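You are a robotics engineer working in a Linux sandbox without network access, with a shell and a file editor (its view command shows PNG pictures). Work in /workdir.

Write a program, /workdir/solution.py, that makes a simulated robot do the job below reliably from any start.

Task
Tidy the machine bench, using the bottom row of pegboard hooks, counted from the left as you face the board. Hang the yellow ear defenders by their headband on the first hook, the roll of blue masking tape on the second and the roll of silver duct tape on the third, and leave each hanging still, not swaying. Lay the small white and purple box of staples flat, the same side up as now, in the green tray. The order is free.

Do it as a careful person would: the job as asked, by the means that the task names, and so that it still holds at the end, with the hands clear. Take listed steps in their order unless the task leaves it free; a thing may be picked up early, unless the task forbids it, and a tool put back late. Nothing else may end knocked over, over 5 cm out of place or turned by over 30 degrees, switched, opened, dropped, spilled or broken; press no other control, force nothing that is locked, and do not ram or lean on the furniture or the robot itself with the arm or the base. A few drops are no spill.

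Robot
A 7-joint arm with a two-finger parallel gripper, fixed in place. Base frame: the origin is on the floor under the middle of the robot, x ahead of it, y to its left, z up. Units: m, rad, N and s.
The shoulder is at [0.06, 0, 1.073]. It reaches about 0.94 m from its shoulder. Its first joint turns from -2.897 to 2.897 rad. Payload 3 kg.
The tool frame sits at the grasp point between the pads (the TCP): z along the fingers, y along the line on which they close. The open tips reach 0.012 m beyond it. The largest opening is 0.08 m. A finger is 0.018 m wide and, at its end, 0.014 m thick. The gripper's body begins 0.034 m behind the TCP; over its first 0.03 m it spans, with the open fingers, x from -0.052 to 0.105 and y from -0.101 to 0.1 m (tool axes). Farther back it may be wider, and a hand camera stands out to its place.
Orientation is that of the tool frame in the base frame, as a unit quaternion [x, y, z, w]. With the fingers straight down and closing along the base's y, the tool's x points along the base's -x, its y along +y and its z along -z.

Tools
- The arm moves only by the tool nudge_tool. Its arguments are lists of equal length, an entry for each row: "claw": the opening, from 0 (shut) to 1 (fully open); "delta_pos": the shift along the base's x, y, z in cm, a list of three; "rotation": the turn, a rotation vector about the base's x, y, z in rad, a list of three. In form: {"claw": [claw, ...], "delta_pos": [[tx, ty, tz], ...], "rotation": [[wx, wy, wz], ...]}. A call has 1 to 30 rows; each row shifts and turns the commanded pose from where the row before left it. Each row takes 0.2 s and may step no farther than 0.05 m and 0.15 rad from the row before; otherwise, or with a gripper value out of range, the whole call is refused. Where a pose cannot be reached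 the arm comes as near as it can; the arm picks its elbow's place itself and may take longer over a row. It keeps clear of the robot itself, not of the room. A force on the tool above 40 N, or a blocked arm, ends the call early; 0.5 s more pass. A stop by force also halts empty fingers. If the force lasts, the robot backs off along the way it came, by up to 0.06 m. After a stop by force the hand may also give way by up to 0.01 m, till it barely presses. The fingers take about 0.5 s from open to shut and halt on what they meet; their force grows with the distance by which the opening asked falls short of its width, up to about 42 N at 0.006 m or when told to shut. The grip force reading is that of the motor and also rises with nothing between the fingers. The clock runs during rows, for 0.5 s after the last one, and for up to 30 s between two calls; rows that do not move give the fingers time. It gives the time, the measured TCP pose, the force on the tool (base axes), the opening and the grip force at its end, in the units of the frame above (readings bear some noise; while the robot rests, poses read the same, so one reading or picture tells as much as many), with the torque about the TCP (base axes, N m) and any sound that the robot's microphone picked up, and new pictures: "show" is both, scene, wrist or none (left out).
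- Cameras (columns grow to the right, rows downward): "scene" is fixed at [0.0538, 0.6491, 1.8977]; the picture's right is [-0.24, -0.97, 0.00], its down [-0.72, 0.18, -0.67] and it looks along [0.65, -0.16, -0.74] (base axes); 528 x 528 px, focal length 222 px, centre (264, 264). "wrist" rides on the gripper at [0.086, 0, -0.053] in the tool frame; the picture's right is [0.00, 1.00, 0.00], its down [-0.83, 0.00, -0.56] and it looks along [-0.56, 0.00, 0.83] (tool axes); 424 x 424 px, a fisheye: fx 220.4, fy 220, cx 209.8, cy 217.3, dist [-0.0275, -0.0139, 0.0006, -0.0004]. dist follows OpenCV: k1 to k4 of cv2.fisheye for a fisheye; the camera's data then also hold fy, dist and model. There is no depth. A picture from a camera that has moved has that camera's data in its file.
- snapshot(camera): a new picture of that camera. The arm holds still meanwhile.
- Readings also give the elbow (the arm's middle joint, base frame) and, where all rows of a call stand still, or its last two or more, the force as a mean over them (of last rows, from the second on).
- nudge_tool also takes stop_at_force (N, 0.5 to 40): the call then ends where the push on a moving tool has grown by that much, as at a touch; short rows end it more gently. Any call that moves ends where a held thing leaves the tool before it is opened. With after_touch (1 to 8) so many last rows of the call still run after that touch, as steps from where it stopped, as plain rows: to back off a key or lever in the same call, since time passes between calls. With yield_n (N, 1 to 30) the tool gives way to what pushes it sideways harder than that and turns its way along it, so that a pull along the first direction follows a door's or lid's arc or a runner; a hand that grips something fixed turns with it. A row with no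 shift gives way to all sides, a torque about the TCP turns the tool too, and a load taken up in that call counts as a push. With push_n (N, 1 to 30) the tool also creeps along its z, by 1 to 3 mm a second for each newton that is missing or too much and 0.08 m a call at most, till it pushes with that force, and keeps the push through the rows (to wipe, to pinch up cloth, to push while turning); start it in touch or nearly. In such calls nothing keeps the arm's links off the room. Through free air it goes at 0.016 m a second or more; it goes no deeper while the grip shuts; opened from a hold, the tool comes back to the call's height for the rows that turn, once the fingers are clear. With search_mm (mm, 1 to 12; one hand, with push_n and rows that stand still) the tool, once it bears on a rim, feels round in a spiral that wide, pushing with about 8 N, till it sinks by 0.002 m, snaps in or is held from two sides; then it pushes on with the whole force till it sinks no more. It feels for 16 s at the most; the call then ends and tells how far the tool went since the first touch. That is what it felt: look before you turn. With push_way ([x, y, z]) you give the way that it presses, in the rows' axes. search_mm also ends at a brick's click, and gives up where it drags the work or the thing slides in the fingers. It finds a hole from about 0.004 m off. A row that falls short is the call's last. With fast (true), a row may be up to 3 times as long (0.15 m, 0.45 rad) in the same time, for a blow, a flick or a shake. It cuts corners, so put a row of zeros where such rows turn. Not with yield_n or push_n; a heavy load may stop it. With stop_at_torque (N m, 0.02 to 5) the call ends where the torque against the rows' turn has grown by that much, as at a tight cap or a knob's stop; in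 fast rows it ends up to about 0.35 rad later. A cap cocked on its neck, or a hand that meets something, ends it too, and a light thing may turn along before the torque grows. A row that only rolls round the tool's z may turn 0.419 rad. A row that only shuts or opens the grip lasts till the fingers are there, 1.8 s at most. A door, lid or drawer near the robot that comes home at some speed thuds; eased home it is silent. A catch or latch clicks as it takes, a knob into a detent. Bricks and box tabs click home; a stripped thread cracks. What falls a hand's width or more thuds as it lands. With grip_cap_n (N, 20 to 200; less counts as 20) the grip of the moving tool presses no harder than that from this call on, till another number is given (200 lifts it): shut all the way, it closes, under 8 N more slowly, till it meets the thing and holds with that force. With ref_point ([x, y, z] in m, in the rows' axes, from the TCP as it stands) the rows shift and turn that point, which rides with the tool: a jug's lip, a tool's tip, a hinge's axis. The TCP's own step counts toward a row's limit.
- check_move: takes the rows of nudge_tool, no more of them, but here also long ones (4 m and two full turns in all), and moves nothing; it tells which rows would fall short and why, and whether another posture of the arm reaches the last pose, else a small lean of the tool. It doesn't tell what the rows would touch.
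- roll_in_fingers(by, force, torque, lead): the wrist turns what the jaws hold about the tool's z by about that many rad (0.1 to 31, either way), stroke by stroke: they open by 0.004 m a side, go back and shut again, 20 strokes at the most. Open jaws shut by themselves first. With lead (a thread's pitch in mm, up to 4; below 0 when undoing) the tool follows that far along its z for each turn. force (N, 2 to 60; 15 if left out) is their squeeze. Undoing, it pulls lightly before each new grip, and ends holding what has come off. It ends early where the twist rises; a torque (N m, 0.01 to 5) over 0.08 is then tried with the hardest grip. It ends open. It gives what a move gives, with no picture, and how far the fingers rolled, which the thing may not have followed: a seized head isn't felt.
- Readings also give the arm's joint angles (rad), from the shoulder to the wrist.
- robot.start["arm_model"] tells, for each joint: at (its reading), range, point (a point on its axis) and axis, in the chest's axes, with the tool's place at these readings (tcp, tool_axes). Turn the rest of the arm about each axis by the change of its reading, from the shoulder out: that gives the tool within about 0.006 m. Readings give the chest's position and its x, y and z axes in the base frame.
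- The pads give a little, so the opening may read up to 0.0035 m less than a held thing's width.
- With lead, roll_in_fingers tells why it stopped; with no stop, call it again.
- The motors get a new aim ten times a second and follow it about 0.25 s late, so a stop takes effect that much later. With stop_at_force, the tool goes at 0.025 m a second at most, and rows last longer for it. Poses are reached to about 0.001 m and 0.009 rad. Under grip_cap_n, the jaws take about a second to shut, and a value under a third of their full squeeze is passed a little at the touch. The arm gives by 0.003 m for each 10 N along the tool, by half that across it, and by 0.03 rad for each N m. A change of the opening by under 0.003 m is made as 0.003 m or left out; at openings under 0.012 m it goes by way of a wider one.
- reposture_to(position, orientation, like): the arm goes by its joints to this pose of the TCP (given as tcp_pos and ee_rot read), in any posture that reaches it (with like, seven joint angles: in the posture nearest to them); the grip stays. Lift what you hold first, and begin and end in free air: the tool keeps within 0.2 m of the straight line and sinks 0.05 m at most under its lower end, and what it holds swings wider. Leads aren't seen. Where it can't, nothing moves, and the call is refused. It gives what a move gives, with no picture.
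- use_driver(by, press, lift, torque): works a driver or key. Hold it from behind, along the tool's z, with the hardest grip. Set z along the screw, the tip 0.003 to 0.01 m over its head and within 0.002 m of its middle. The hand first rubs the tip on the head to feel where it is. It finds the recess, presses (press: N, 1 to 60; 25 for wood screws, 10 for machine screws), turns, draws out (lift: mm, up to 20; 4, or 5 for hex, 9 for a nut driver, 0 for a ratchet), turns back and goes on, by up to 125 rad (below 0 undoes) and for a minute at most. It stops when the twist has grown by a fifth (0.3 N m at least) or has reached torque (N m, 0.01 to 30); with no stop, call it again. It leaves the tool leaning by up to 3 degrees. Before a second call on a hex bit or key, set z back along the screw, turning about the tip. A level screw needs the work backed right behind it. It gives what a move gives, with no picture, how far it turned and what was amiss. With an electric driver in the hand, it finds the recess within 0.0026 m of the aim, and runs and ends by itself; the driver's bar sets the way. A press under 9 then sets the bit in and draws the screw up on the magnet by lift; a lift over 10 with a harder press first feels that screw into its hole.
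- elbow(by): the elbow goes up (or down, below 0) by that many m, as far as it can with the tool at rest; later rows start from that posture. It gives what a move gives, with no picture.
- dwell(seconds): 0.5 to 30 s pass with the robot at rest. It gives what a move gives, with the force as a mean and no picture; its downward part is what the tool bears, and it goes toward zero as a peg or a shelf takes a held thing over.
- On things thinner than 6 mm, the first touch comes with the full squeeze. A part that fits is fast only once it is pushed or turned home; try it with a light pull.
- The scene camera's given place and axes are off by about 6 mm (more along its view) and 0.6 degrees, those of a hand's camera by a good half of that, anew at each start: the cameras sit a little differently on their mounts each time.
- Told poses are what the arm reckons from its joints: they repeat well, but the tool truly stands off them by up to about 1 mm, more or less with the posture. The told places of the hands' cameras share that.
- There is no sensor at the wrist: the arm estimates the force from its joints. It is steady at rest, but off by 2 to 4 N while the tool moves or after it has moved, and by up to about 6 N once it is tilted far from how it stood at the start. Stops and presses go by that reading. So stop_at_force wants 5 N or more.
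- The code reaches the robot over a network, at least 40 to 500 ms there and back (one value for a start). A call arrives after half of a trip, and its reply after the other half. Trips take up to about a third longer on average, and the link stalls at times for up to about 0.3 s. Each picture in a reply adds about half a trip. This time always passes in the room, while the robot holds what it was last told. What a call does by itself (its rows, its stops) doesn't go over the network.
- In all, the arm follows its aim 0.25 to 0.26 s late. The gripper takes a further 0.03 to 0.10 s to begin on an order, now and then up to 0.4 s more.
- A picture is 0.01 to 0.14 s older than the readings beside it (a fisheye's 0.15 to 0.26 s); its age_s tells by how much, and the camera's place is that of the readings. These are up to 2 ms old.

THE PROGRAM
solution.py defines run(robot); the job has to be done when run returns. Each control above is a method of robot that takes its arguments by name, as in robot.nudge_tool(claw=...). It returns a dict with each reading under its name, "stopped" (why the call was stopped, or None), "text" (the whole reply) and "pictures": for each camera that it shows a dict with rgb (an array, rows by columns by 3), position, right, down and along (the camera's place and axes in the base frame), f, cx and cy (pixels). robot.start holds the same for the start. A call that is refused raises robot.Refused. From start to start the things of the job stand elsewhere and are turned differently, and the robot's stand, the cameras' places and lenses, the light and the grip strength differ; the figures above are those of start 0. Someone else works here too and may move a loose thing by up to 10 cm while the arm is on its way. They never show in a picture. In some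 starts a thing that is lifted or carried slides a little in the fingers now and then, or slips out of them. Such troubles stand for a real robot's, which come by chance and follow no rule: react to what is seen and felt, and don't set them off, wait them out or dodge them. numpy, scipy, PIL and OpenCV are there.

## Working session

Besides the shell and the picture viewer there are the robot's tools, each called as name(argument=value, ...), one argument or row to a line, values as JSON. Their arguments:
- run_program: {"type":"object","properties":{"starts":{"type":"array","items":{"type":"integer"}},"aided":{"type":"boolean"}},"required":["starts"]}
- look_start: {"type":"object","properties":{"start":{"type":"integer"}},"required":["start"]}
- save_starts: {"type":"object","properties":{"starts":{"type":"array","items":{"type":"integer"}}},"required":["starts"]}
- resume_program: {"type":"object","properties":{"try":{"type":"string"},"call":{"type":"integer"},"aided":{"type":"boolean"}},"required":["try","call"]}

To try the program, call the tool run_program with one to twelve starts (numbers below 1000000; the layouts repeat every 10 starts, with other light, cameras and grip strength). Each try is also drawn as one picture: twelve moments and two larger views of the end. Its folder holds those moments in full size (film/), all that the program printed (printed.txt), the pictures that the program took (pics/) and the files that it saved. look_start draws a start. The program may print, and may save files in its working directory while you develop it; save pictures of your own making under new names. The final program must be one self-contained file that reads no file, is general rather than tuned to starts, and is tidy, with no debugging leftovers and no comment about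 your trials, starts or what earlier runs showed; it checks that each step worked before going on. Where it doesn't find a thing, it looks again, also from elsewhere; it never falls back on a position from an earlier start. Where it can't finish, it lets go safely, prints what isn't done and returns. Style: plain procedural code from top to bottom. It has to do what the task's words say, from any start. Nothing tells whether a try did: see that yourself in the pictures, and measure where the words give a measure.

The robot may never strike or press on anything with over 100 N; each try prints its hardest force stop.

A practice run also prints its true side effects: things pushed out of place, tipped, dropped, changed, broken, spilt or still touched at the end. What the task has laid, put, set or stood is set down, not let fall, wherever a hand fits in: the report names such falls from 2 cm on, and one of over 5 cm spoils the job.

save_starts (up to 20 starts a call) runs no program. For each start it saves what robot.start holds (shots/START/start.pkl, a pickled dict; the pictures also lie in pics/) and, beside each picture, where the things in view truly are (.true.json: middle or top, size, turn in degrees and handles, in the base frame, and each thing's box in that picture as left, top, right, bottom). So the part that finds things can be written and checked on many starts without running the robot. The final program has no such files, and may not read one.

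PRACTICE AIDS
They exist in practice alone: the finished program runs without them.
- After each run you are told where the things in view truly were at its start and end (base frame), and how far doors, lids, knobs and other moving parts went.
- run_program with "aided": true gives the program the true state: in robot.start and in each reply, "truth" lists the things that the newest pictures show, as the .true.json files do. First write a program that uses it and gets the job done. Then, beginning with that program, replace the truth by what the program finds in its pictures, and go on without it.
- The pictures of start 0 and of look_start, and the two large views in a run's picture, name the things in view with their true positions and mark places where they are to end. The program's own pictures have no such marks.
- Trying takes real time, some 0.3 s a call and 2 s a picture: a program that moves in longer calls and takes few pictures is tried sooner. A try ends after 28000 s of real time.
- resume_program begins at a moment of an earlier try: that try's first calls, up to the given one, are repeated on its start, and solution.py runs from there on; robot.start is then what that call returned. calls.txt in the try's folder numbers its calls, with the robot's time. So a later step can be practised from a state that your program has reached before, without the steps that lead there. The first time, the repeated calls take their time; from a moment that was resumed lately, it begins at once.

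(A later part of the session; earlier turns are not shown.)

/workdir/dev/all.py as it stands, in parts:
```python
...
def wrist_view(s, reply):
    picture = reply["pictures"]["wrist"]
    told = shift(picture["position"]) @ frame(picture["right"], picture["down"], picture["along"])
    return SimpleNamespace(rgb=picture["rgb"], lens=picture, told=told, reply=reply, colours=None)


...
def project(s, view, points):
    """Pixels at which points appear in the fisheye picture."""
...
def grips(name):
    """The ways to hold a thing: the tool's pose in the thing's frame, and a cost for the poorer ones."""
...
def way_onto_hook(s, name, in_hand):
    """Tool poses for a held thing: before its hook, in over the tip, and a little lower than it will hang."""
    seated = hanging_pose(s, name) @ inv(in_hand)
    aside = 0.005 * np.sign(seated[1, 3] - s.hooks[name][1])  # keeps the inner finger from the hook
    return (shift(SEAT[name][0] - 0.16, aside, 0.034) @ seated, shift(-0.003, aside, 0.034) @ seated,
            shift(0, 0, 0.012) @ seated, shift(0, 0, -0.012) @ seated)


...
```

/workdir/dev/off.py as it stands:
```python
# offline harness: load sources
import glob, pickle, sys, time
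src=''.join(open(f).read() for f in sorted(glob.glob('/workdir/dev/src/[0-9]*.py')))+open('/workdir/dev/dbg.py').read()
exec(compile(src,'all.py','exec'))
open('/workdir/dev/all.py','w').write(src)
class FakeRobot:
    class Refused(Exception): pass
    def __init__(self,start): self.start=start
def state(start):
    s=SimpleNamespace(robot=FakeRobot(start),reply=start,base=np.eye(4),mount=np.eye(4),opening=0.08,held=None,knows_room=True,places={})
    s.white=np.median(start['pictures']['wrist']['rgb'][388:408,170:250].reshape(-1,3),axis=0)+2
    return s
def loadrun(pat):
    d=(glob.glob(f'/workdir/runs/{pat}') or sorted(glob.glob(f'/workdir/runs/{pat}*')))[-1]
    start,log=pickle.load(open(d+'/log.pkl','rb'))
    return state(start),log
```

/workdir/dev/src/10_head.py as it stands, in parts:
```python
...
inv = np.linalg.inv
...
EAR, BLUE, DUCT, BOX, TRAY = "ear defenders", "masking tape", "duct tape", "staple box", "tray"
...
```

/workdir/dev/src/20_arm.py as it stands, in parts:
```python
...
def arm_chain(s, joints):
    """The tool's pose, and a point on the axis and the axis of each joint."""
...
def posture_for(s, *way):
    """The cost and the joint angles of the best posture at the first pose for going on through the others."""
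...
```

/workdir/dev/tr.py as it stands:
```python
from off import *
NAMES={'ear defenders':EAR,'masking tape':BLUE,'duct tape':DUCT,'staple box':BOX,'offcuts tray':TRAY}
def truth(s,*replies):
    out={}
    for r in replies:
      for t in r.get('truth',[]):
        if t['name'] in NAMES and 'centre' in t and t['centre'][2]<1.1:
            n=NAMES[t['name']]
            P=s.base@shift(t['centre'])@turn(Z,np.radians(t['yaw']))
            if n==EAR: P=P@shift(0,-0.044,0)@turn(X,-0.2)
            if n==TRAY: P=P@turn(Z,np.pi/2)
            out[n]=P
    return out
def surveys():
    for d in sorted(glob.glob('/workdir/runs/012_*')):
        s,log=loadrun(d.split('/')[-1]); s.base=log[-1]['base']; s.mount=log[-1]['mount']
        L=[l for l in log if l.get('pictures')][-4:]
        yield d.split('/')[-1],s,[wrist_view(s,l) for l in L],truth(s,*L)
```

View /workdir/runs/014_start6/film.png

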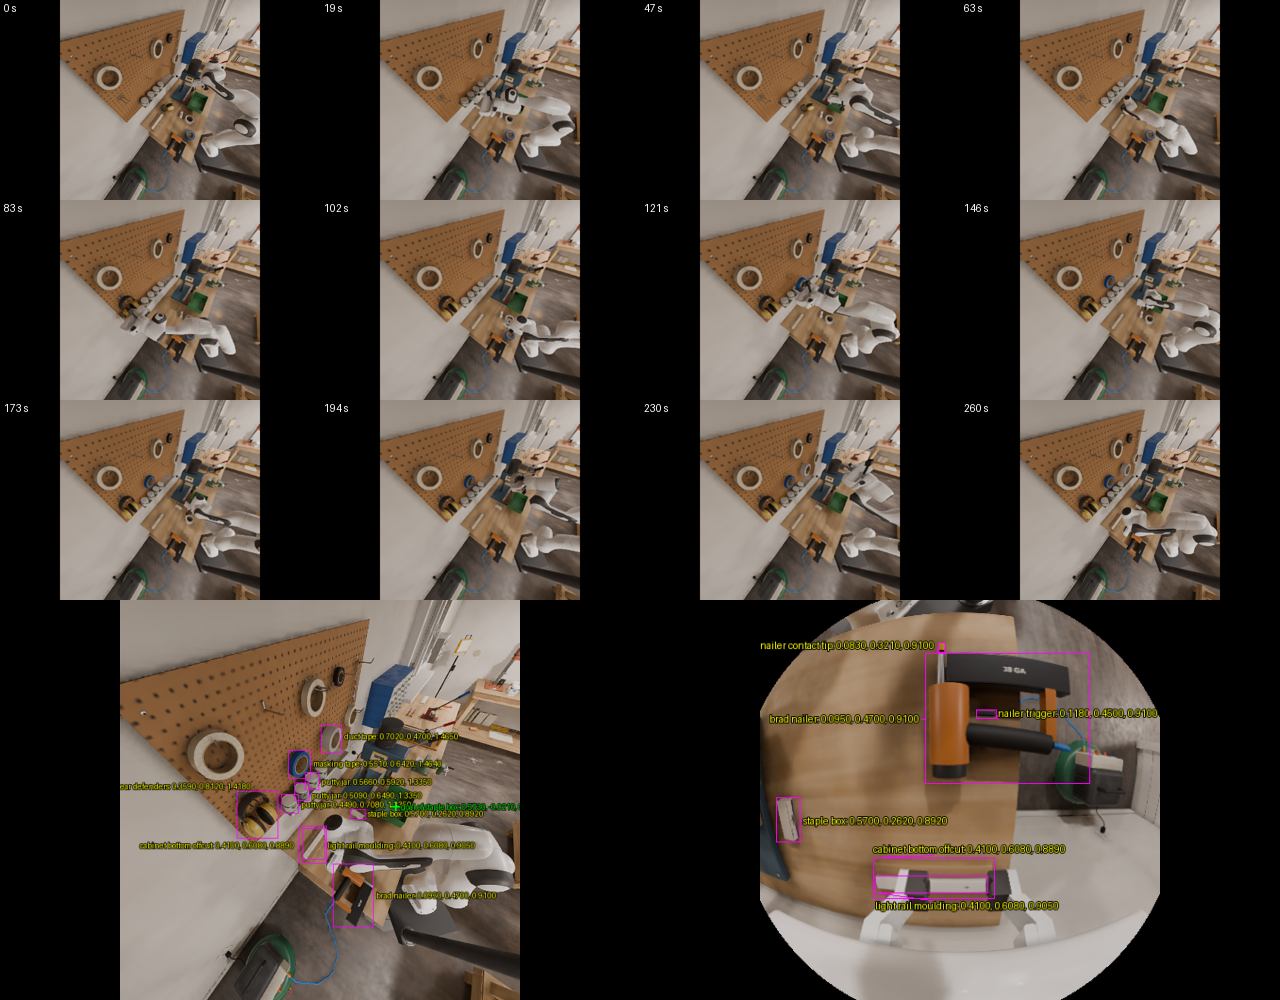

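```bash
cd /workdir/runs; sed -n 130,149p 014_start6/debug.txt | cut -c1-260; for r in 17 18 19; do echo == $r; grep -n -B3 -E "TROUBLE" 014_start$r/debug.txt | grep -v locate | cut -c1-250; done
```

```text
  cheapest 3.7 grip [-0.015 -0.     0.01 ] tool x [-0.3017  0.8967  0.324 ] at [-0.3641 -0.5361  0.9025]
#65 t144 reposture [0.49, -0.07, -0.01, 2.18, 0.28, 1.24, 0.82] [-0.3644 -0.5362  1.0528] q [0.62, -0.07, -0.14, 2.18, 0.27, 1.24, 0.83] F [0.9, 1.0, -0.4] w 0.0325 
#66 t146 nudge [-0.3643 -0.5363  1.0529] q [0.62, -0.07, -0.14, 2.18, 0.27, 1.24, 0.83] F [1.1, 1.2, -0.4] w 0.0554 
#67 t146 nudge pic [-0.3643 -0.5363  1.0529] q [0.62, -0.07, -0.14, 2.18, 0.27, 1.24, 0.83] F [1.0, 1.1, -0.5] w 0.0554 
  locate duct tape False [-0.4942 -0.5135] 0.0 0.87
  locate staple box False [-0.3734 -0.5222] 1.81 0.95
  locate tray False [-0.4856 -0.821 ] 0.0 0.89
#68 t151 nudge [-0.3659 -0.5545  0.9547] q [0.6, 0.07, -0.14, 2.28, 0.34, 1.0, 0.78] F [0.3, 1.6, -0.9] w 0.0554 
#69 t152 nudge pic [-0.3658 -0.5542  0.9549] q [0.6, 0.07, -0.14, 2.28, 0.34, 1.0, 0.78] F [0.3, 1.5, -1.0] w 0.0554 
  locate duct tape False [-0.4939 -0.5135] 0.0 0.81
  locate staple box False [-0.3726 -0.5222] 1.81 0.93
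  locate tray False [-0.4912 -0.821 ] 0.0 0.19
#70 t156 nudge [-0.3692 -0.5362  0.9014] q [0.61, 0.15, -0.11, 2.34, 0.39, 0.87, 0.75] F [0.4, 1.3, 0.0] w 0.0554 
#71 t157 nudge [-0.369  -0.5364  0.9022] q [0.61, 0.15, -0.11, 2.34, 0.39, 0.87, 0.74] F [0.5, 0.9, -1.0] w 0.0397 
#72 t160 nudge [-0.3685 -0.5371  1.0527] q [0.58, -0.1, -0.11, 2.22, 0.29, 1.21, 0.89] F [0.5, 1.6, -3.2] w 0.0397 
  cheapest 3.63 grip [-0.015 -0.     0.01 ] tool x [0.9038 0.2796 0.324 ] at [-0.488  -0.8254  0.9505]
#73 t163 reposture [-0.15, -0.55, 0.0, 2.05, 0.36, 1.0, 1.73] [-0.3893 -0.6685  1.1888] q [0.31, -0.26, -0.14, 2.12, 0.44, 1.2, 1.18] F [-1.5, -4.7, 8.0] w 0.0 the held thing left the tool; the commanded pose is now the measured one
TROUBLE the staple box slipped out of the fingers
#74 t164 nudge [-0.4007 -0.6782  1.2243] q [0.3, -0.27, -0.16, 2.03, 0.41, 1.31, 1.19] F [0.5, 1.0, -0.5] w 0.0 
  cheapest 1.27 grip [0.0478 0.     0.014 ] tool x [0.2588 0.9659 0.    ] at [-0.4477 -0.5259  0.918 ]
== 17
125-#39 t85 nudge [-0.2887 -0.6069  0.9326] q [0.54, 0.24, -0.03, 2.16, -0.28, 0.71, 1.49] F [-0.3, 0.1, 1.3] w 0.051 
126-#40 t88 nudge [-0.2891 -0.6077  1.082 ] q [0.54, 0.04, -0.01, 2.01, -0.22, 1.05, 1.4] F [-0.3, -1.0, -5.8] w 0.051 
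127-#41 t90 reposture [0.95, -0.55, 0.0, 2.05, -0.89, 0.82, -0.07] [-0.2736 -0.5491  1.2086] q [0.61, -0.01, 0.11, 1.79, -0.46, 1.34, 0.79] F [-4.0, 0.2, 1.0] w 0.0 the held thing left the tool; the commanded pose is now the measured one
128:TROUBLE the ear defenders slipped out of the fingers
--
310:TROUBLE could not take hold of the duct tape
--
453-#151 t350 nudge [-0.4067 -0.5187  0.9334] q [0.58, -0.15, 0.01, 2.7, 0.28, 0.43, -0.83] F [-0.5, -0.8, 2.5] w 0.0617 
454-#152 t352 nudge [-0.407  -0.5183  0.9331] q [0.58, -0.15, 0.01, 2.7, 0.27, 0.42, -0.82] F [-1.2, 0.3, 0.5] w 0.051 
455-#153 t353 nudge [-0.4162 -0.5222  0.9884] q [0.55, -0.31, 0.02, 2.69, 0.2, 0.61, -0.77] F [0.3, 0.7, -1.4] w 0.0 stopped in row 5: the held thing left the tool; the commanded pose is now the measured one
456:TROUBLE the ear defenders slipped out of the fingers
--
536-#197 t455 nudge pic [-0.5458 -0.5283  1.0679] q [0.54, -0.8, -0.06, 2.78, -0.05, 1.16, -1.58] F [-0.8, 0.3, -1.8] w 0.0423 
539:TROUBLE could not take hold of the duct tape
--
609-#235 t543 nudge [-0.5479 -0.5289  0.9186] q [0.54, -0.49, -0.09, 3.01, -0.07, 0.62, -1.58] F [-0.9, 0.2, 0.1] w 0.0419 
610-#236 t544 nudge [-0.5481 -0.5288  0.9177] q [0.54, -0.49, -0.09, 3.01, -0.07, 0.62, -1.58] F [-1.7, 0.0, -0.1] w 0.0196 
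611-#237 t547 nudge [-0.5488 -0.529   1.068 ] q [0.55, -0.81, -0.07, 2.79, -0.06, 1.17, -1.58] F [0.1, -0.6, -2.0] w 0.0 stopped in row 11: the held thing left the tool; the commanded pose is now the measured on
612:TROUBLE the duct tape slipped out of the fingers
== 18
68-#29 t73 nudge [-0.185  -0.5664  0.9328] q [0.55, 0.42, 0.04, 1.93, -0.02, 0.6, -0.03] F [-1.1, -0.9, -1.6] w 0.0505 
69-#30 t76 nudge [-0.2198 -0.5676  1.0821] q [0.52, 0.14, 0.06, 1.92, 0.01, 0.88, -0.05] F [-1.0, 0.3, -4.8] w 0.0505 
70-#31 t78 reposture [0.91, -0.55, 0.0, 2.05, -0.83, 0.68, -0.75] [-0.2195 -0.5442  1.1422] q [0.55, 0.09, 0.09, 1.84, -0.12, 1.0, -0.16] F [-5.5, 2.9, 3.9] w 0.0 the held thing left the tool; the commanded pose is now the measured one
71:TROUBLE the ear defenders slipped out of the fingers
--
171-#71 t198 nudge [-0.4116 -0.3388  0.8966] q [0.96, -0.01, 0.05, 2.61, -0.0, 0.55, -1.08] F [-2.1, 0.3, -1.1] w 0.0424 
172-#72 t200 nudge [-0.4117 -0.3388  0.8966] q [0.96, -0.01, 0.05, 2.61, -0.0, 0.55, -1.08] F [-2.7, -0.6, -0.9] w 0.0186 
173-#73 t203 nudge [-0.4125 -0.3373  1.0164] q [0.96, -0.27, 0.06, 2.52, 0.02, 0.9, -1.09] F [-3.1, 0.5, -1.2] w 0.0 stopped in row 9: the held thing left the tool; the commanded pose is now the measured one
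174:TROUBLE the masking tape slipped out of the fingers
175-#74 t205 nudge [-0.4131 -0.3373  1.0665] q [0.95, -0.34, 0.06, 2.44, 0.02, 1.04, -1.1] F [-2.4, 0.2, -3.1] w 0.0 
176:TROUBLE there is no room for the hand
--
280-#129 t350 nudge [-0.2565 -0.1434  0.9024] q [1.2, 0.49, 0.02, 1.84, 0.22, 0.8, 1.56] F [-2.8, -0.9, -2.1] w 0.0546 
281-#130 t352 nudge [-0.2564 -0.1436  0.9024] q [1.2, 0.49, 0.02, 1.84, 0.22, 0.8, 1.57] F [-2.8, -0.7, -2.4] w 0.0398 
282-#131 t354 nudge [-0.2548 -0.1489  0.9901] q [1.19, 0.36, 0.02, 1.8, 0.2, 0.96, 1.6] F [-2.4, -0.9, -1.9] w 0.0 stopped in row 7: the held thing left the tool; the commanded pose is now the measured one
283:TROUBLE the staple box slipped out of the fingers
--
306-#147 t395 nudge [-0.2592 -0.1343  0.8977] q [1.4, 0.6, -0.02, 1.66, -0.52, 1.1, -0.95] F [-2.0, 0.3, 0.3] w 0.0552 
307-#148 t397 nudge [-0.2595 -0.1343  0.8978] q [1.4, 0.61, -0.01, 1.66, -0.52, 1.11, -0.96] F [-1.9, 0.9, 0.3] w 0.0398 
308-#149 t399 nudge [-0.265  -0.1124  0.96  ] q [1.41, 0.54, 0.01, 1.6, -0.51, 1.24, -0.99] F [0.0, 1.7, -0.4] w 0.0 stopped in row 6: the held thing left the tool; the commanded pose is now the measured one
309:TROUBLE the staple box slipped out of the fingers
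== 19
234:TROUBLE lost sight of the tray
--
300:TROUBLE lost sight of the tray
--
364:TROUBLE lost sight of the tray
--
412:TROUBLE lost sight of the tray
```

```bash
cd /workdir/runs; sed -n 128,215p 014_start17/debug.txt | grep -v -E "locate (tray|staple|masking)" | cut -c1-230 | head -70; echo; sed -n 205,236p 014_start19/debug.txt | cut -c1-200
```

```text
TROUBLE the ear defenders slipped out of the fingers
#42 t92 nudge [-0.2744 -0.5301  1.2522] q [0.63, -0.01, 0.14, 1.67, -0.45, 1.46, 0.78] F [0.7, -0.5, -2.7] w 0.0 
  cheapest 2.77 grip [0.0478 0.     0.014 ] tool x [0.2588 0.9659 0.    ] at [-0.5506 -0.5306  0.918 ]
#43 t98 reposture [0.52, -0.82, -0.05, 2.79, -0.04, 1.17, 1.55] [-0.5508 -0.5304  1.0681] q [0.48, -0.82, -0.01, 2.79, -0.01, 1.17, 1.52] F [0.2, 0.4, 0.0] w 0.0 
#44 t100 nudge [-0.5508 -0.5303  1.068 ] q [0.48, -0.82, -0.01, 2.79, -0.01, 1.17, 1.52] F [0.1, 0.6, -0.1] w 0.0416 
#45 t100 nudge pic [-0.5508 -0.5303  1.068 ] q [0.48, -0.82, -0.01, 2.79, -0.01, 1.17, 1.52] F [0.3, 0.4, -0.1] w 0.0416 
  locate duct tape False [-0.5904 -0.5164] -0.26 0.89
#46 t105 nudge [-0.5445 -0.5293  0.973 ] q [0.48, -0.64, -0.01, 2.94, -0.01, 0.84, 1.52] F [-1.3, -1.7, -0.3] w 0.0416 
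#47 t106 nudge pic [-0.5445 -0.5293  0.9732] q [0.48, -0.64, -0.01, 2.94, -0.01, 0.84, 1.52] F [-1.4, -1.8, -0.3] w 0.0416 
  locate duct tape False [-0.59   -0.5164] -0.26 0.77
#48 t110 nudge [-0.5423 -0.529   0.9272] q [0.47, -0.5, 0.0, 3.0, 0.0, 0.64, 1.53] F [-1.9, -2.2, 2.1] w 0.0415 stopped in row 3: the force on the tool changed by as much as was asked; the commanded pos
#49 t112 nudge [-0.5454 -0.5282  1.068 ] q [0.48, -0.8, 0.0, 2.78, 0.0, 1.16, 1.52] F [-0.2, 1.2, -1.5] w 0.0416 
#50 t113 nudge pic [-0.5453 -0.5282  1.0676] q [0.47, -0.79, 0.0, 2.78, 0.0, 1.16, 1.52] F [-0.2, 1.1, -1.4] w 0.0416 
  locate duct tape False [-0.5907 -0.5164] -0.26 0.88
  cheapest 2.56 grip [0.0478 0.     0.014 ] tool x [0.2588 0.9659 0.    ] at [-0.5446 -0.5287  0.918 ]
#51 t118 reposture [0.43, -0.8, 0.05, 2.78, 0.04, 1.16, 1.49] [-0.5447 -0.529   1.0685] q [0.43, -0.79, 0.04, 2.77, 0.04, 1.17, 1.48] F [-0.6, 0.9, -0.8] w 0.0416 
#52 t119 nudge [-0.5445 -0.5285  1.0684] q [0.43, -0.79, 0.04, 2.77, 0.04, 1.17, 1.48] F [-0.5, 1.7, -0.6] w 0.0416 
#53 t120 nudge pic [-0.5445 -0.5285  1.0684] q [0.43, -0.79, 0.04, 2.77, 0.04, 1.17, 1.48] F [-0.6, 1.7, -0.5] w 0.0416 
  locate duct tape False [-0.5904 -0.5164] -0.26 0.89
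#54 t125 nudge [-0.5442 -0.5287  0.9722] q [0.42, -0.64, 0.07, 2.95, 0.06, 0.84, 1.48] F [-0.7, -1.1, -0.6] w 0.0416 
#55 t125 nudge pic [-0.5442 -0.5287  0.9724] q [0.42, -0.64, 0.07, 2.95, 0.06, 0.84, 1.48] F [-0.7, -1.2, -0.5] w 0.0416 
  locate duct tape False [-0.5904 -0.5167] -0.26 0.74
#56 t129 nudge [-0.5436 -0.5299  0.9274] q [0.41, -0.51, 0.08, 3.0, 0.06, 0.65, 1.48] F [-1.7, -0.8, 1.5] w 0.0415 stopped in row 3: the force on the tool changed by as much as was asked; the commanded pos
#57 t131 nudge [-0.5457 -0.5282  1.0686] q [0.39, -0.8, 0.08, 2.78, 0.06, 1.16, 1.47] F [-0.1, 0.7, -2.0] w 0.0416 
#58 t132 nudge pic [-0.5456 -0.5282  1.0682] q [0.39, -0.8, 0.08, 2.78, 0.06, 1.16, 1.47] F [-0.2, 0.8, -1.9] w 0.0416 
  locate duct tape False [-0.5904 -0.5167] -0.26 0.88
  cheapest 2.55 grip [0.0478 0.     0.014 ] tool x [0.2588 0.9659 0.    ] at [-0.5442 -0.5291  0.918 ]
#59 t138 reposture [0.43, -0.79, 0.04, 2.78, 0.03, 1.16, 1.49] [-0.5442 -0.5292  1.0681] q [0.41, -0.8, 0.06, 2.78, 0.04, 1.16, 1.48] F [-0.8, -0.4, -1.2] w 0.0416 
#60 t139 nudge [-0.5443 -0.5292  1.0681] q [0.41, -0.8, 0.06, 2.78, 0.04, 1.16, 1.48] F [-0.6, -0.3, -1.3] w 0.0416 
#61 t140 nudge pic [-0.5443 -0.5292  1.0681] q [0.41, -0.8, 0.06, 2.78, 0.04, 1.16, 1.48] F [-0.7, -0.3, -1.2] w 0.0416 
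  locate duct tape False [-0.59  -0.516] -0.26 0.87
#62 t145 nudge [-0.544 -0.528  0.973] q [0.42, -0.64, 0.06, 2.95, 0.05, 0.84, 1.49] F [-0.4, 0.6, -0.2] w 0.0416 
#63 t146 nudge pic [-0.544  -0.528   0.9732] q [0.42, -0.64, 0.06, 2.95, 0.05, 0.84, 1.49] F [-0.3, 0.6, -0.1] w 0.0416 
  locate duct tape False [-0.5904 -0.5164] -0.26 0.77
#64 t149 nudge [-0.5435 -0.5297  0.9275] q [0.42, -0.51, 0.07, 3.0, 0.06, 0.65, 1.48] F [-0.5, -0.3, 1.1] w 0.0415 stopped in row 3: the force on the tool changed by as much as was asked; the commanded pos
#65 t152 nudge [-0.544  -0.528   1.0682] q [0.42, -0.8, 0.06, 2.78, 0.04, 1.16, 1.49] F [0.5, -0.3, -1.0] w 0.0416 
#66 t152 nudge pic [-0.5444 -0.5276  1.0684] q [0.42, -0.8, 0.06, 2.78, 0.04, 1.16, 1.49] F [0.3, 0.5, -0.9] w 0.0416 
  locate duct tape False [-0.59   -0.5164] -0.26 0.88

  cheapest 11.04 grip [-0.03  -0.     0.005] tool x [-0.0274  0.8772  0.4794] at [-0.3013 -0.2416  0.8975]
#88 t196 reposture [0.36, 0.05, -0.02, 2.14, 0.62, 0.9, 1.5] [-0.3012 -0.2412  1.0475] q [0.35, 0.04, -0.0, 2.14, 0.62, 0.9, 1.5] F [1.4, -2.6, 0.7] w 0.0298 
#89 t197 nudge [-0.3012 -0.2411  1.0475] q [0.35, 0.04, -0.0, 2.14, 0.62, 0.9, 1.5] F [0.8, -2.3, 0.8] w 0.0548 
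#90 t198 nudge pic [-0.3013 -0.2411  1.0475] q [0.35, 0.04, -0.0, 2.14, 0.62, 0.9, 1.5] F [1.0, -2.5, 0.8] w 0.0548 
  locate staple box False [-0.3007 -0.2139] 1.65 0.96
  locate tray False [-0.5489 -0.8444] -0.28 -0.7
#91 t203 nudge [-0.2968 -0.2708  0.9458] q [0.31, 0.2, -0.0, 2.19, 0.74, 0.78, 1.25] F [-0.6, -0.6, 1.6] w 0.0548 
#92 t204 nudge pic [-0.2968 -0.2706  0.946 ] q [0.31, 0.2, -0.0, 2.19, 0.74, 0.78, 1.26] F [-0.6, -0.5, 1.7] w 0.0548 
  locate staple box False [-0.3007 -0.2135] 1.65 0.96
  locate tray False [-0.5489 -0.8444] -0.28 -0.7
#93 t207 nudge [-0.2979 -0.2433  0.8977] q [0.34, 0.31, 0.04, 2.17, 0.81, 0.67, 1.21] F [-0.7, -0.6, 0.5] w 0.0548 
#94 t209 nudge [-0.2982 -0.2432  0.8975] q [0.33, 0.31, 0.04, 2.17, 0.81, 0.67, 1.21] F [-1.0, -0.6, 0.8] w 0.0398 
#95 t212 nudge [-0.2993 -0.2426  1.0476] q [0.33, 0.06, 0.0, 2.12, 0.61, 0.92, 1.47] F [-0.5, -0.4, -2.0] w 0.0398 
  cheapest 10.4 grip [-0.03  -0.     0.005] tool x [ 0.8446 -0.2383  0.4794] at [-0.5595 -0.8601  0.9455]
#96 t215 reposture [0.34, -0.55, 0.0, 2.05, 0.61, 0.92, 1.47] [-0.3834 -0.2721  1.4181] q [0.3, -0.55, 0.02, 2.04, 0.63, 0.94, 1.46] F [-0.7, -1.7, 1.1] w 0.0398 
#97 t218 reposture [-1.04, -0.55, 0.0, 2.05, 0.57, 0.72, 2.0] [-0.535  -0.9047  1.4503] q [-1.05, -0.55, 0.0, 2.05, 0.57, 0.73, 2.0] F [-1.7, -0.6, -1.8] w 0.0398 
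#98 t220 reposture [-1.1, -0.48, 0.06, 2.6, 0.57, 0.72, 2.0] [-0.5598 -0.8601  1.0948] q [-1.08, -0.48, 0.05, 2.61, 0.56, 0.72, 2.0] F [-2.1, 0.1, -1.2] w 0.0398 
#99 t221 nudge pic [-0.5597 -0.8604  1.0953] q [-1.08, -0.48, 0.05, 2.6, 0.56, 0.72, 2.0] F [-1.5, 0.0, -1.0] w 0.0398 
  locate tray False [-0.5331 -0.8039] -0.45 0.31
  locate tray True [-0.5369 -0.7032] 1.47 0.62
  locate tray True [-0.4361 -0.713 ] 1.32 0.58
  locate tray True [-0.4907 -0.6695] -0.0 0.64
  cheapest 9.18 grip [-0.03  -0.     0.005] tool x [0.0876 0.8732 0.4794] at [-0.5196 -0.711   0.9455]
#100 t224 reposture [-0.78, -0.36, -0.04, 2.38, 0.36, 1.48, 0.76] [-0.5195 -0.7106  1.0956] q [-0.75, -0.37, -0.07, 2.38, 0.35, 1.47, 0.77] F [-0.5, 0.5, -2.8] w 0.0398 
#101 t225 nudge pic [-0.5196 -0.7109  1.0956] q [-0.75, -0.37, -0.07, 2.38, 0.35, 1.47, 0.77] F [-0.4, 0.1, -2.7] w 0.0398 
  locate tray False [-0.5406 -0.7629] 1.56 0.32
  locate tray True [-0.3661 -0.8184] 3.07 0.47
  locate tray True [-0.4376 -0.8134] -0.01 0.39
  locate tray True [-0.5405 -0.7636] 1.57 0.32
TROUBLE lost sight of the tray
#102 t227 nudge [-0.5222 -0.7347  1.1394] q [-0.76, -0.34, -0.1, 2.24, 0.33, 1.6, 0.77] F [-2.1, -0.4, -1.2] w 0.0398 
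#103 t230 reposture [0.35, 0.06, -0.01, 2.11, 0.62, 0.93, 1.46] [-0.2985 -0.243   1.0474] q [0.16, 0.06, 0.18, 2.11, 0.6, 0.93, 1.48] F [-1.9, -1.8, -0.5] w 0.0398 
```

```bash
cd /workdir/dev; cat > t20.py <<'E'
from tr import *
s,log=loadrun('014_start17')
print(s.robot.start['arm_model']['range'])
print(log[47]['text'][:1500])
for i,l in enumerate(log):
    if l['stopped'] and l['joint angles'][3]>2.9: print(i+1,np.round(l['joint angles'],2),l['tcp_pos'],l['ft_force'],l['torque'])
print(s.robot.start['truth'][0])
E
python t20.py; sed -n 500,540p ../runs/014_start17/debug.txt | grep -v locate | cut -c1-200 | tail -12;  sed -n 595,612p ../runs/014_start17/debug.txt | cut -c1-200
```

```text
[[-2.86234, 2.86234], [-1.72788, 1.72788], [-2.86234, 2.86234], [0.10472, 3.03687], [-2.86234, 2.86234], [-0.57596, 3.12414], [-3.64774, 2.07694]]
t: 109.9
tcp_pos: [0.333, 0.1411, 0.9272]
ee_rot: [0.502, 0.865, 0.003, 0.003]
ft_force: [-1.9, -2.2, 2.1]
torque: [0.32, -0.54, -0.15]
width: 0.0415
gripper_force: 0.1
joint angles: [0.473, -0.504, 0.005, 2.997, 0.002, 0.641, 1.531]
elbow: [-0.012, -0.036, 1.3901]
joints allow a turn about the tool's z of: [0.873, -5.934]
chest position: [0.0, -0.0, 1.0729]
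chest axes: [[1.0, 0.0, -0.0001], [0.0, 1.0, 0.0001], [0.0001, -0.0001, 1.0]]
stopped in row 3: the force on the tool changed by as much as was asked; the commanded pose now lies on the row's line, as far along as the tool got
48 [ 0.47 -0.5   0.    3.    0.    0.64  1.53] [0.333, 0.1411, 0.9272] [-1.9, -2.2, 2.1] [0.32, -0.54, -0.15]
56 [ 0.41 -0.51  0.08  3.    0.06  0.65  1.48] [0.3327, 0.1395, 0.9274] [-1.7, -0.8, 1.5] [0.14, -0.26, -0.17]
64 [ 0.42 -0.51  0.07  3.    0.06  0.65  1.48] [0.3326, 0.1397, 0.9275] [-0.5, -0.3, 1.1] [0.07, -0.24, -0.05]
72 [ 0.42 -0.5   0.06  2.99  0.05  0.65  1.48] [0.3328, 0.1401, 0.9276] [0.2, 1.1, -0.1] [-0.13, -0.09, -0.16]
80 [ 0.41 -0.5   0.08  2.99  0.07  0.65  1.47] [0.3332, 0.1403, 0.9274] [-1.4, 0.4, 1.2] [0.11, -0.18, -0.11]
88 [ 0.41 -0.5   0.08  3.    0.06  0.65  1.48] [0.3322, 0.1404, 0.9273] [-1.4, -1.8, 1.6] [0.16, -0.13, 0.01]
163 [ 0.54 -0.51 -0.08  3.   -0.06  0.65 -1.58] [0.3316, 0.139, 0.9275] [-1.0, -0.6, -0.2] [0.27, -0.15, -0.12]
171 [ 0.55 -0.51 -0.09  3.   -0.07  0.65 -1.57] [0.331, 0.1397, 0.9272] [-0.2, -0.1, 0.3] [0.05, -0.08, -0.07]
179 [ 0.53 -0.51 -0.08  3.   -0.06  0.65 -1.58] [0.3309, 0.1397, 0.9269] [-1.4, -0.7, 1.1] [0.11, -0.09, -0.09]
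187 [ 0.54 -0.51 -0.09  3.   -0.07  0.65 -1.57] [0.331, 0.1386, 0.927] [-2.6, -1.0, 2.6] [0.09, -0.33, -0.1]
195 [ 0.53 -0.51 -0.08  3.   -0.06  0.65 -1.58] [0.331, 0.139, 0.9268] [0.1, 1.4, 0.0] [-0.2, 0.04, -0.14]
{'name': 'ear defenders', 'centre': [0.578, 0.308, 0.921], 'size': [0.126, 0.191, 0.082], 'yaw': 46.0, 'tilt': 0, 'foot_top_z': [0.88, 0.962], 'handles': [[0.513, 0.37, 0.897]]}
#189 t436 nudge pic [-0.5454 -0.528   1.0678] q [0.55, -0.8, -0.07, 2.78, -0.05, 1.16, -1.57] F [-0.9, 0.4, -2.2] w 0.0423 
  cheapest 2.47 grip [-0.0478  0.      0.014 ] tool x [-0.2588 -0.9659  0.    ] at [-0.545  -0.5284  0.918 ]
#190 t441 reposture [0.53, -0.8, -0.05, 2.78, -0.04, 1.16, -1.59] [-0.5454 -0.528   1.0678] q [0.53, -0.8, -0.05, 2.78, -0.04, 1.16, -1.58] F [-1.3, -0.1, -1.7] w 0.0423 
#191 t442 nudge [-0.545  -0.5286  1.0676] q [0.53, -0.8, -0.05, 2.78, -0.04, 1.16, -1.58] F [-1.4, -0.7, -1.5] w 0.0423 
#192 t443 nudge pic [-0.545  -0.5286  1.0676] q [0.53, -0.8, -0.05, 2.78, -0.04, 1.16, -1.58] F [-1.4, -0.7, -1.4] w 0.0423 
#193 t448 nudge [-0.5454 -0.5287  0.9733] q [0.53, -0.65, -0.07, 2.95, -0.05, 0.84, -1.58] F [-1.3, -0.2, 0.4] w 0.0423 
#194 t448 nudge pic [-0.5454 -0.5287  0.9734] q [0.53, -0.65, -0.07, 2.95, -0.05, 0.84, -1.58] F [-1.3, -0.1, 0.5] w 0.0423 
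#195 t452 nudge [-0.5452 -0.5291  0.9268] q [0.53, -0.51, -0.08, 3.0, -0.06, 0.65, -1.58] F [0.1, 1.4, 0.0] w 0.0421 stopped in row 3: the force on the tool changed by as much as was asked; the comman
#196 t454 nudge [-0.5458 -0.5283  1.0682] q [0.54, -0.8, -0.06, 2.78, -0.05, 1.16, -1.58] F [-0.6, 0.6, -1.8] w 0.0423 
#197 t455 nudge pic [-0.5458 -0.5283  1.0679] q [0.54, -0.8, -0.06, 2.78, -0.05, 1.16, -1.58] F [-0.8, 0.3, -1.8] w 0.0423 
TROUBLE could not take hold of the duct tape
#198 t456 nudge [-0.5462 -0.5285  1.1173] q [0.55, -0.83, -0.06, 2.67, -0.04, 1.3, -1.58] F [-0.3, 0.1, 0.0] w 0.0423 
#228 t526 nudge [-0.5533 -0.5103  1.0686] q [0.59, -0.85, -0.06, 2.81, -0.05, 1.19, -1.52] F [-0.5, 0.8, -0.6] w 0.0419 
#229 t526 nudge pic [-0.5533 -0.5103  1.0686] q [0.59, -0.85, -0.06, 2.81, -0.05, 1.19, -1.52] F [-0.5, 0.8, -0.6] w 0.0419 
  locate duct tape False [-0.5941 -0.5167] 2.88 0.89
  locate tray False [-0.4736 -0.8259] 0.06 0.78
  cheapest 2.51 grip [-0.0478  0.      0.014 ] tool x [-0.2588 -0.9659  0.    ] at [-0.548  -0.5291  0.918 ]
#230 t532 reposture [0.53, -0.81, -0.05, 2.78, -0.04, 1.16, -1.59] [-0.5486 -0.5295  1.0679] q [0.54, -0.81, -0.06, 2.79, -0.05, 1.17, -1.58] F [-2.4, 0.4, -0.5] w 0.0419 
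#231 t533 nudge [-0.5486 -0.5294  1.0679] q [0.54, -0.81, -0.06, 2.79, -0.05, 1.17, -1.58] F [-2.4, 0.3, -0.4] w 0.0419 
#232 t534 nudge pic [-0.5486 -0.5294  1.0679] q [0.54, -0.81, -0.06, 2.79, -0.05, 1.17, -1.58] F [-2.4, 0.4, -0.6] w 0.0419 
  locate duct tape False [-0.5945 -0.5164] 2.88 0.89
  locate tray False [-0.483  -0.8236] 0.06 0.82
#233 t539 nudge [-0.5479 -0.5288  0.9732] q [0.54, -0.66, -0.08, 2.96, -0.06, 0.85, -1.58] F [-1.3, 0.1, 0.3] w 0.0419 
#234 t540 nudge pic [-0.5479 -0.5287  0.9733] q [0.54, -0.66, -0.08, 2.96, -0.06, 0.85, -1.58] F [-1.3, 0.2, 0.3] w 0.0419 
  locate duct tape False [-0.5945 -0.5167] 2.88 0.86
  locate tray False [-0.4875 -0.8356] -0.21 0.73
#235 t543 nudge [-0.5479 -0.5289  0.9186] q [0.54, -0.49, -0.09, 3.01, -0.07, 0.62, -1.58] F [-0.9, 0.2, 0.1] w 0.0419 
#236 t544 nudge [-0.5481 -0.5288  0.9177] q [0.54, -0.49, -0.09, 3.01, -0.07, 0.62, -1.58] F [-1.7, 0.0, -0.1] w 0.0196 
#237 t547 nudge [-0.5488 -0.529   1.068 ] q [0.55, -0.81, -0.07, 2.79, -0.06, 1.17, -1.58] F [0.1, -0.6, -2.0] w 0.0 stopped in row 11: the held thing left the tool; the commanded pose is now the meas
TROUBLE the duct tape slipped out of the fingers
```

View /workdir/runs/014_start17/film.png

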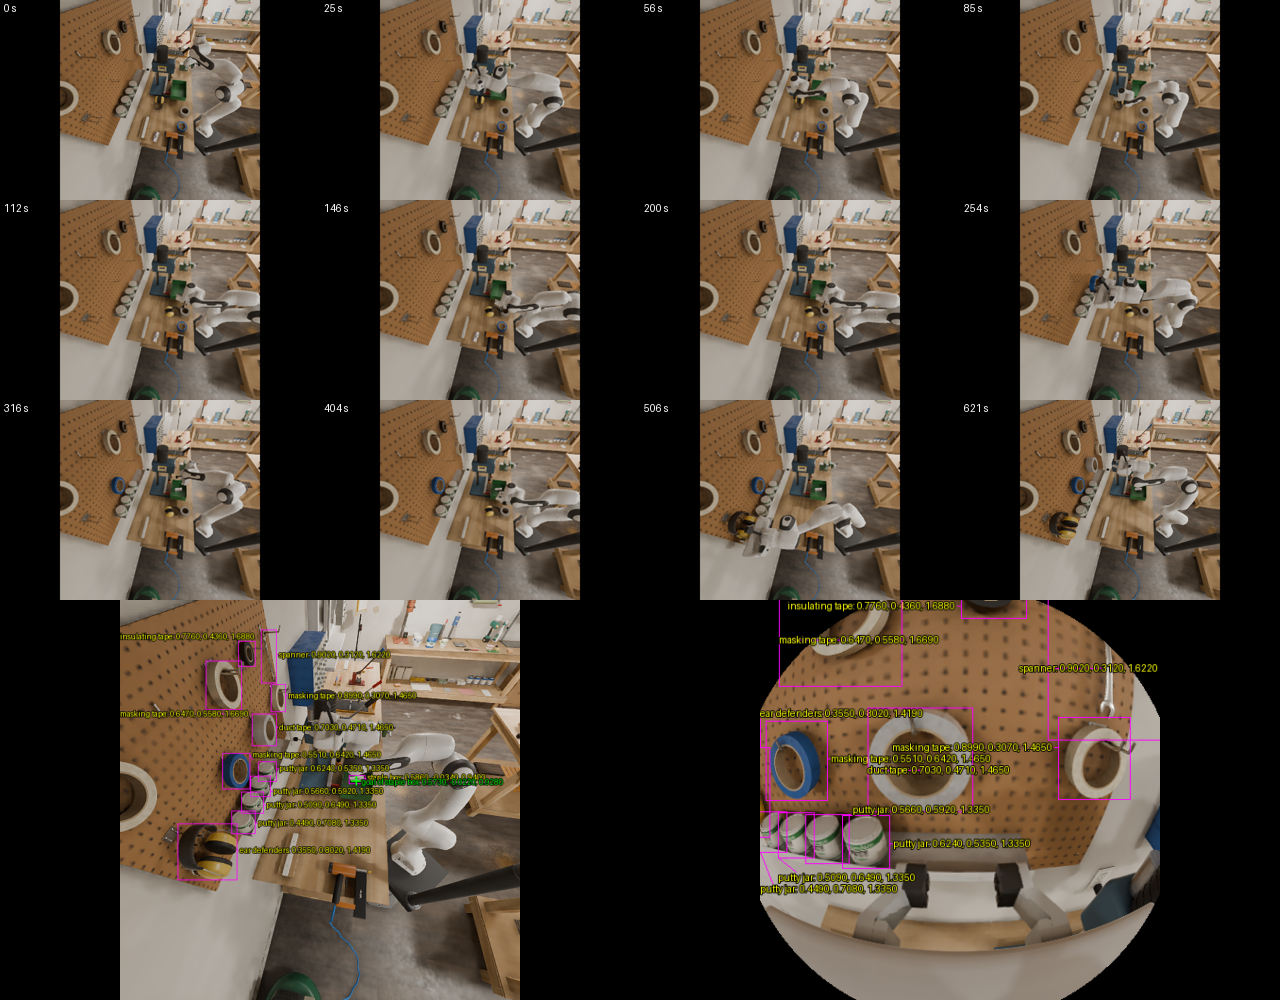

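```bash
cd /workdir/dev; cat > t21.py <<'E'
from tr import *
import re
for run in ['014_start6','014_start1','014_start4','013_start2']:
    s,log=loadrun(run); s.base=log[-1]['base']; s.mount=log[-1]['mount']; s.reply=log[-1]
    s.hooks={EAR:np.array([0,-0.075,1.503]),BLUE:np.array([0,-0.329,1.503]),DUCT:np.array([0,-0.5576,1.503])}
    print(run,'shoulder',arm_chain(s,np.zeros(7))[1][0], 'refused',open(f'/workdir/runs/{run}/debug.txt').read().count('refused'))
    for name in (EAR,BLUE,DUCT):
        for grip,c in grips(name):
            way=way_onto_hook(s,name,inv(grip))
            cost,q=posture_for(s,*way); c2,q2=posture_for(s,way[-1])
            print(' ',name,grip[:3,3],round(c,1),round(cost,2),None if q is None else q.round(2),None if q2 is None else q2.round(2))
E
python t21.py; grep -h -i -m3 "refus" ../runs/014_start6/calls.txt | cut -c1-600; sed -n 84,86p ../runs/014_start6/calls.txt | cut -c1-500
```

```text
014_start6 shoulder [-0.8342 -0.4357  1.0732] refused 7
  ear defenders [0.038 0.02  0.016] 0 0.56 [ 1.32  0.12 -0.07  1.51 -1.67  0.47 -1.45] [ 1.3   0.49 -0.18  1.11 -1.55  0.35 -1.5 ]
  ear defenders [0.038 0.02  0.016] 3.1 0.75 [ 1.32  0.12 -0.07  1.51 -1.67  0.47  1.7 ] [ 1.3   0.49 -0.18  1.11 -1.55  0.35  1.64]
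  ear defenders [-0.038  0.02   0.016] 0 0.53 [ 1.49  0.28 -0.12  1.31 -1.57  0.59 -1.54] [ 1.41  0.67 -0.23  0.86 -1.33  0.45 -1.68]
  ear defenders [-0.038  0.02   0.016] 3.1 0.53 [ 1.49  0.28 -0.12  1.31 -1.57  0.59  1.6 ] [ 1.41  0.67 -0.23  0.86 -1.33  0.45  1.46]
  masking tape [0.047 0.    0.004] 0 0.36 [ 0.76 -0.01 -0.03  1.61 -1.15 -0.06 -1.99] [ 1.03  0.43 -0.31  1.25 -0.39 -0.1  -2.63]
  masking tape [-0.047  0.     0.004] 0 0.44 [ 0.99  0.02 -0.05  1.52 -1.38  0.16 -1.77] [ 0.99  0.47 -0.13  1.06 -1.08  0.1  -2.01]
  duct tape [0.0478 0.     0.014 ] 0 1.57 [-0.91  0.45  1.65  1.68 -0.45 -0.06 -3.14] [-0.12  0.54  0.97  1.32 -0.15 -0.07 -3.43]
  duct tape [-0.0478  0.      0.014 ] 0 1.37 [-1.02  0.22  1.71  1.7  -0.85 -0.12 -2.51] [ 0.21  0.38  0.55  1.39 -0.36 -0.15 -2.98]
014_start1 shoulder [-0.8673 -0.3428  1.073 ] refused 4
  ear defenders [0.038 0.02  0.016] 0 0.56 [ 0.34  0.11 -0.07  1.51 -1.73  0.28 -1.4 ] [ 0.35  0.5  -0.19  1.09 -1.56  0.19 -1.49]
  ear defenders [0.038 0.02  0.016] 3.1 0.91 [ 0.34  0.11 -0.07  1.51 -1.73  0.28  1.75] [ 0.35  0.5  -0.19  1.09 -1.56  0.19  1.65]
  ear defenders [-0.038  0.02   0.016] 0 0.54 [ 0.52  0.21 -0.1   1.39 -1.63  0.42 -1.49] [ 0.48  0.61 -0.22  0.95 -1.38  0.3  -1.64]
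  ear defenders [-0.038  0.02   0.016] 3.1 0.62 [ 0.52  0.21 -0.1   1.39 -1.63  0.42  1.65] [ 0.47  0.61 -0.22  0.95 -1.38  0.3   1.5 ]
  masking tape [0.047 0.    0.004] 0 1.58 [-0.67  0.1   0.71  1.61  0.37 -0.13 -3.57] [-0.17  0.58  0.2   1.03 -0.13 -0.03 -3.12]
  masking tape [-0.047  0.     0.004] 0 0.36 [ 0.07  0.09 -0.1   1.5  -1.05 -0.03 -2.08] [ 0.14  0.58 -0.16  1.   -0.33 -0.01 -2.73]
  duct tape [0.0478 0.     0.014 ] 0 inf None [-0.8   0.87  1.08  0.82 -0.32  0.19 -3.57]
  duct tape [-0.0478  0.      0.014 ] 0 1.85 [-1.43  0.36  1.44  1.59  0.07 -0.07 -3.57] [-0.66  0.61  0.76  1.1   0.02 -0.   -3.57]
014_start4 shoulder [-0.8178 -0.4929  1.073 ] refused 1
  ear defenders [0.038 0.02  0.016] 0 0.54 [ 0.66  0.17 -0.09  1.45 -1.63  0.58 -1.48] [ 0.61  0.53 -0.2   1.05 -1.49  0.44 -1.55]
  ear defenders [0.038 0.02  0.016] 3.1 0.63 [ 0.66  0.17 -0.09  1.45 -1.63  0.58  1.66] [ 0.61  0.53 -0.19  1.05 -1.49  0.44  1.59]
  ear defenders [-0.038  0.02   0.016] 0 inf None [ 0.69  0.81 -0.23  0.65 -1.2   0.56 -1.81]
  ear defenders [-0.038  0.02   0.016] 3.1 inf None [ 0.69  0.81 -0.24  0.65 -1.2   0.56  1.33]
  masking tape [0.047 0.    0.004] 0 0.43 [ 0.08 -0.06 -0.02  1.61 -1.36  0.06 -1.78] [ 0.18  0.38 -0.17  1.18 -1.14  0.02 -1.94]
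  masking tape [-0.047  0.     0.004] 0 0.45 [ 0.32  0.01 -0.04  1.52 -1.43  0.28 -1.72] [ 0.34  0.45 -0.18  1.07 -1.18  0.18 -1.89]
  duct tape [0.0478 0.     0.014 ] 0 1.54 [-1.87  0.35  1.79  1.74 -0.8  -0.1  -2.69] [-0.86  0.4   0.84  1.44 -0.43 -0.14 -3.01]
  duct tape [-0.0478  0.      0.014 ] 0 0.53 [ 0.21 -0.12 -0.19  1.86  0.12 -0.17 -3.28] [-0.17  0.25  0.15  1.51 -0.11 -0.19 -3.07]
013_start2 shoulder [-0.835  -0.4854  1.0729] refused 6
  ear defenders [0.038 0.02  0.016] 0 0.53 [ 1.42  0.2  -0.1   1.41 -1.61  0.54 -1.5 ] [ 1.38  0.6  -0.21  0.97 -1.41  0.41 -1.61]
  ear defenders [0.038 0.02  0.016] 3.1 0.59 [ 1.42  0.2  -0.1   1.41 -1.61  0.54  1.64] [ 1.38  0.6  -0.21  0.97 -1.41  0.42  1.53]
  ear defenders [-0.038  0.02   0.016] 0 inf None None
  ear defenders [-0.038  0.02   0.016] 3.1 inf None None
  masking tape [0.047 0.    0.004] 0 0.41 [ 0.87 -0.   -0.04  1.56 -1.31  0.04 -1.84] [ 0.93  0.45 -0.13  1.11 -1.    0.03 -2.09]
  masking tape [-0.047  0.     0.004] 0 0.45 [ 1.1   0.06 -0.06  1.47 -1.4   0.26 -1.75] [ 1.07  0.52 -0.14  0.98 -1.09  0.19 -1.99]
  duct tape [0.0478 0.     0.014 ] 0 1.51 [-0.95  0.34  1.67  1.71 -0.6  -0.1  -2.88] [ 0.01  0.46  0.8   1.36 -0.28 -0.11 -3.18]
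  duct tape [-0.0478  0.      0.014 ] 0 1.53 [ 1.25 -0.07 -0.41  1.78  0.4  -0.16 -3.57] [ 0.58  0.32  0.19  1.42 -0.1  -0.17 -3.1 ]
84 193.7 s nudge_tool
85 197.6 s nudge_tool
86 200.9 s reposture_to
```

```bash
cd /workdir/dev; cat > t22.py <<'E'
from tr import *
s,log=loadrun('014_start6'); s.base=log[-1]['base']; s.mount=log[-1]['mount']
P=truth(s,log[-1])[BOX]; print(P[:3,3]); print([t for t in log[-1]['truth'] if t['name']=='staple box'])
tiles=[]
for i in (66,68,102,106,108,110,112,116):
    v=wrist_view(s,log[i]); Q=truth(s,log[i]).get(BOX,P); c=project(s,v,Q[:3,3]).astype(int)
    im=cv2.copyMakeBorder(v.rgb,70,70,70,70,0)[c[1]:c[1]+140,c[0]:c[0]+140]
    tiles.append(cv2.resize(im,(280,280),interpolation=cv2.INTER_CUBIC))
cv2.imwrite('z.png',np.vstack([np.hstack(tiles[:4]),np.hstack(tiles[4:])])[...,::-1])
E
python t22.py
```

```text
[-0.2882 -0.6105  0.892 ]
[{'name': 'staple box', 'centre': [0.57, 0.262, 0.892], 'size': [0.1, 0.04, 0.025], 'yaw': 41.0, 'tilt': 180, 'foot_top_z': [0.88, 0.905]}]
```

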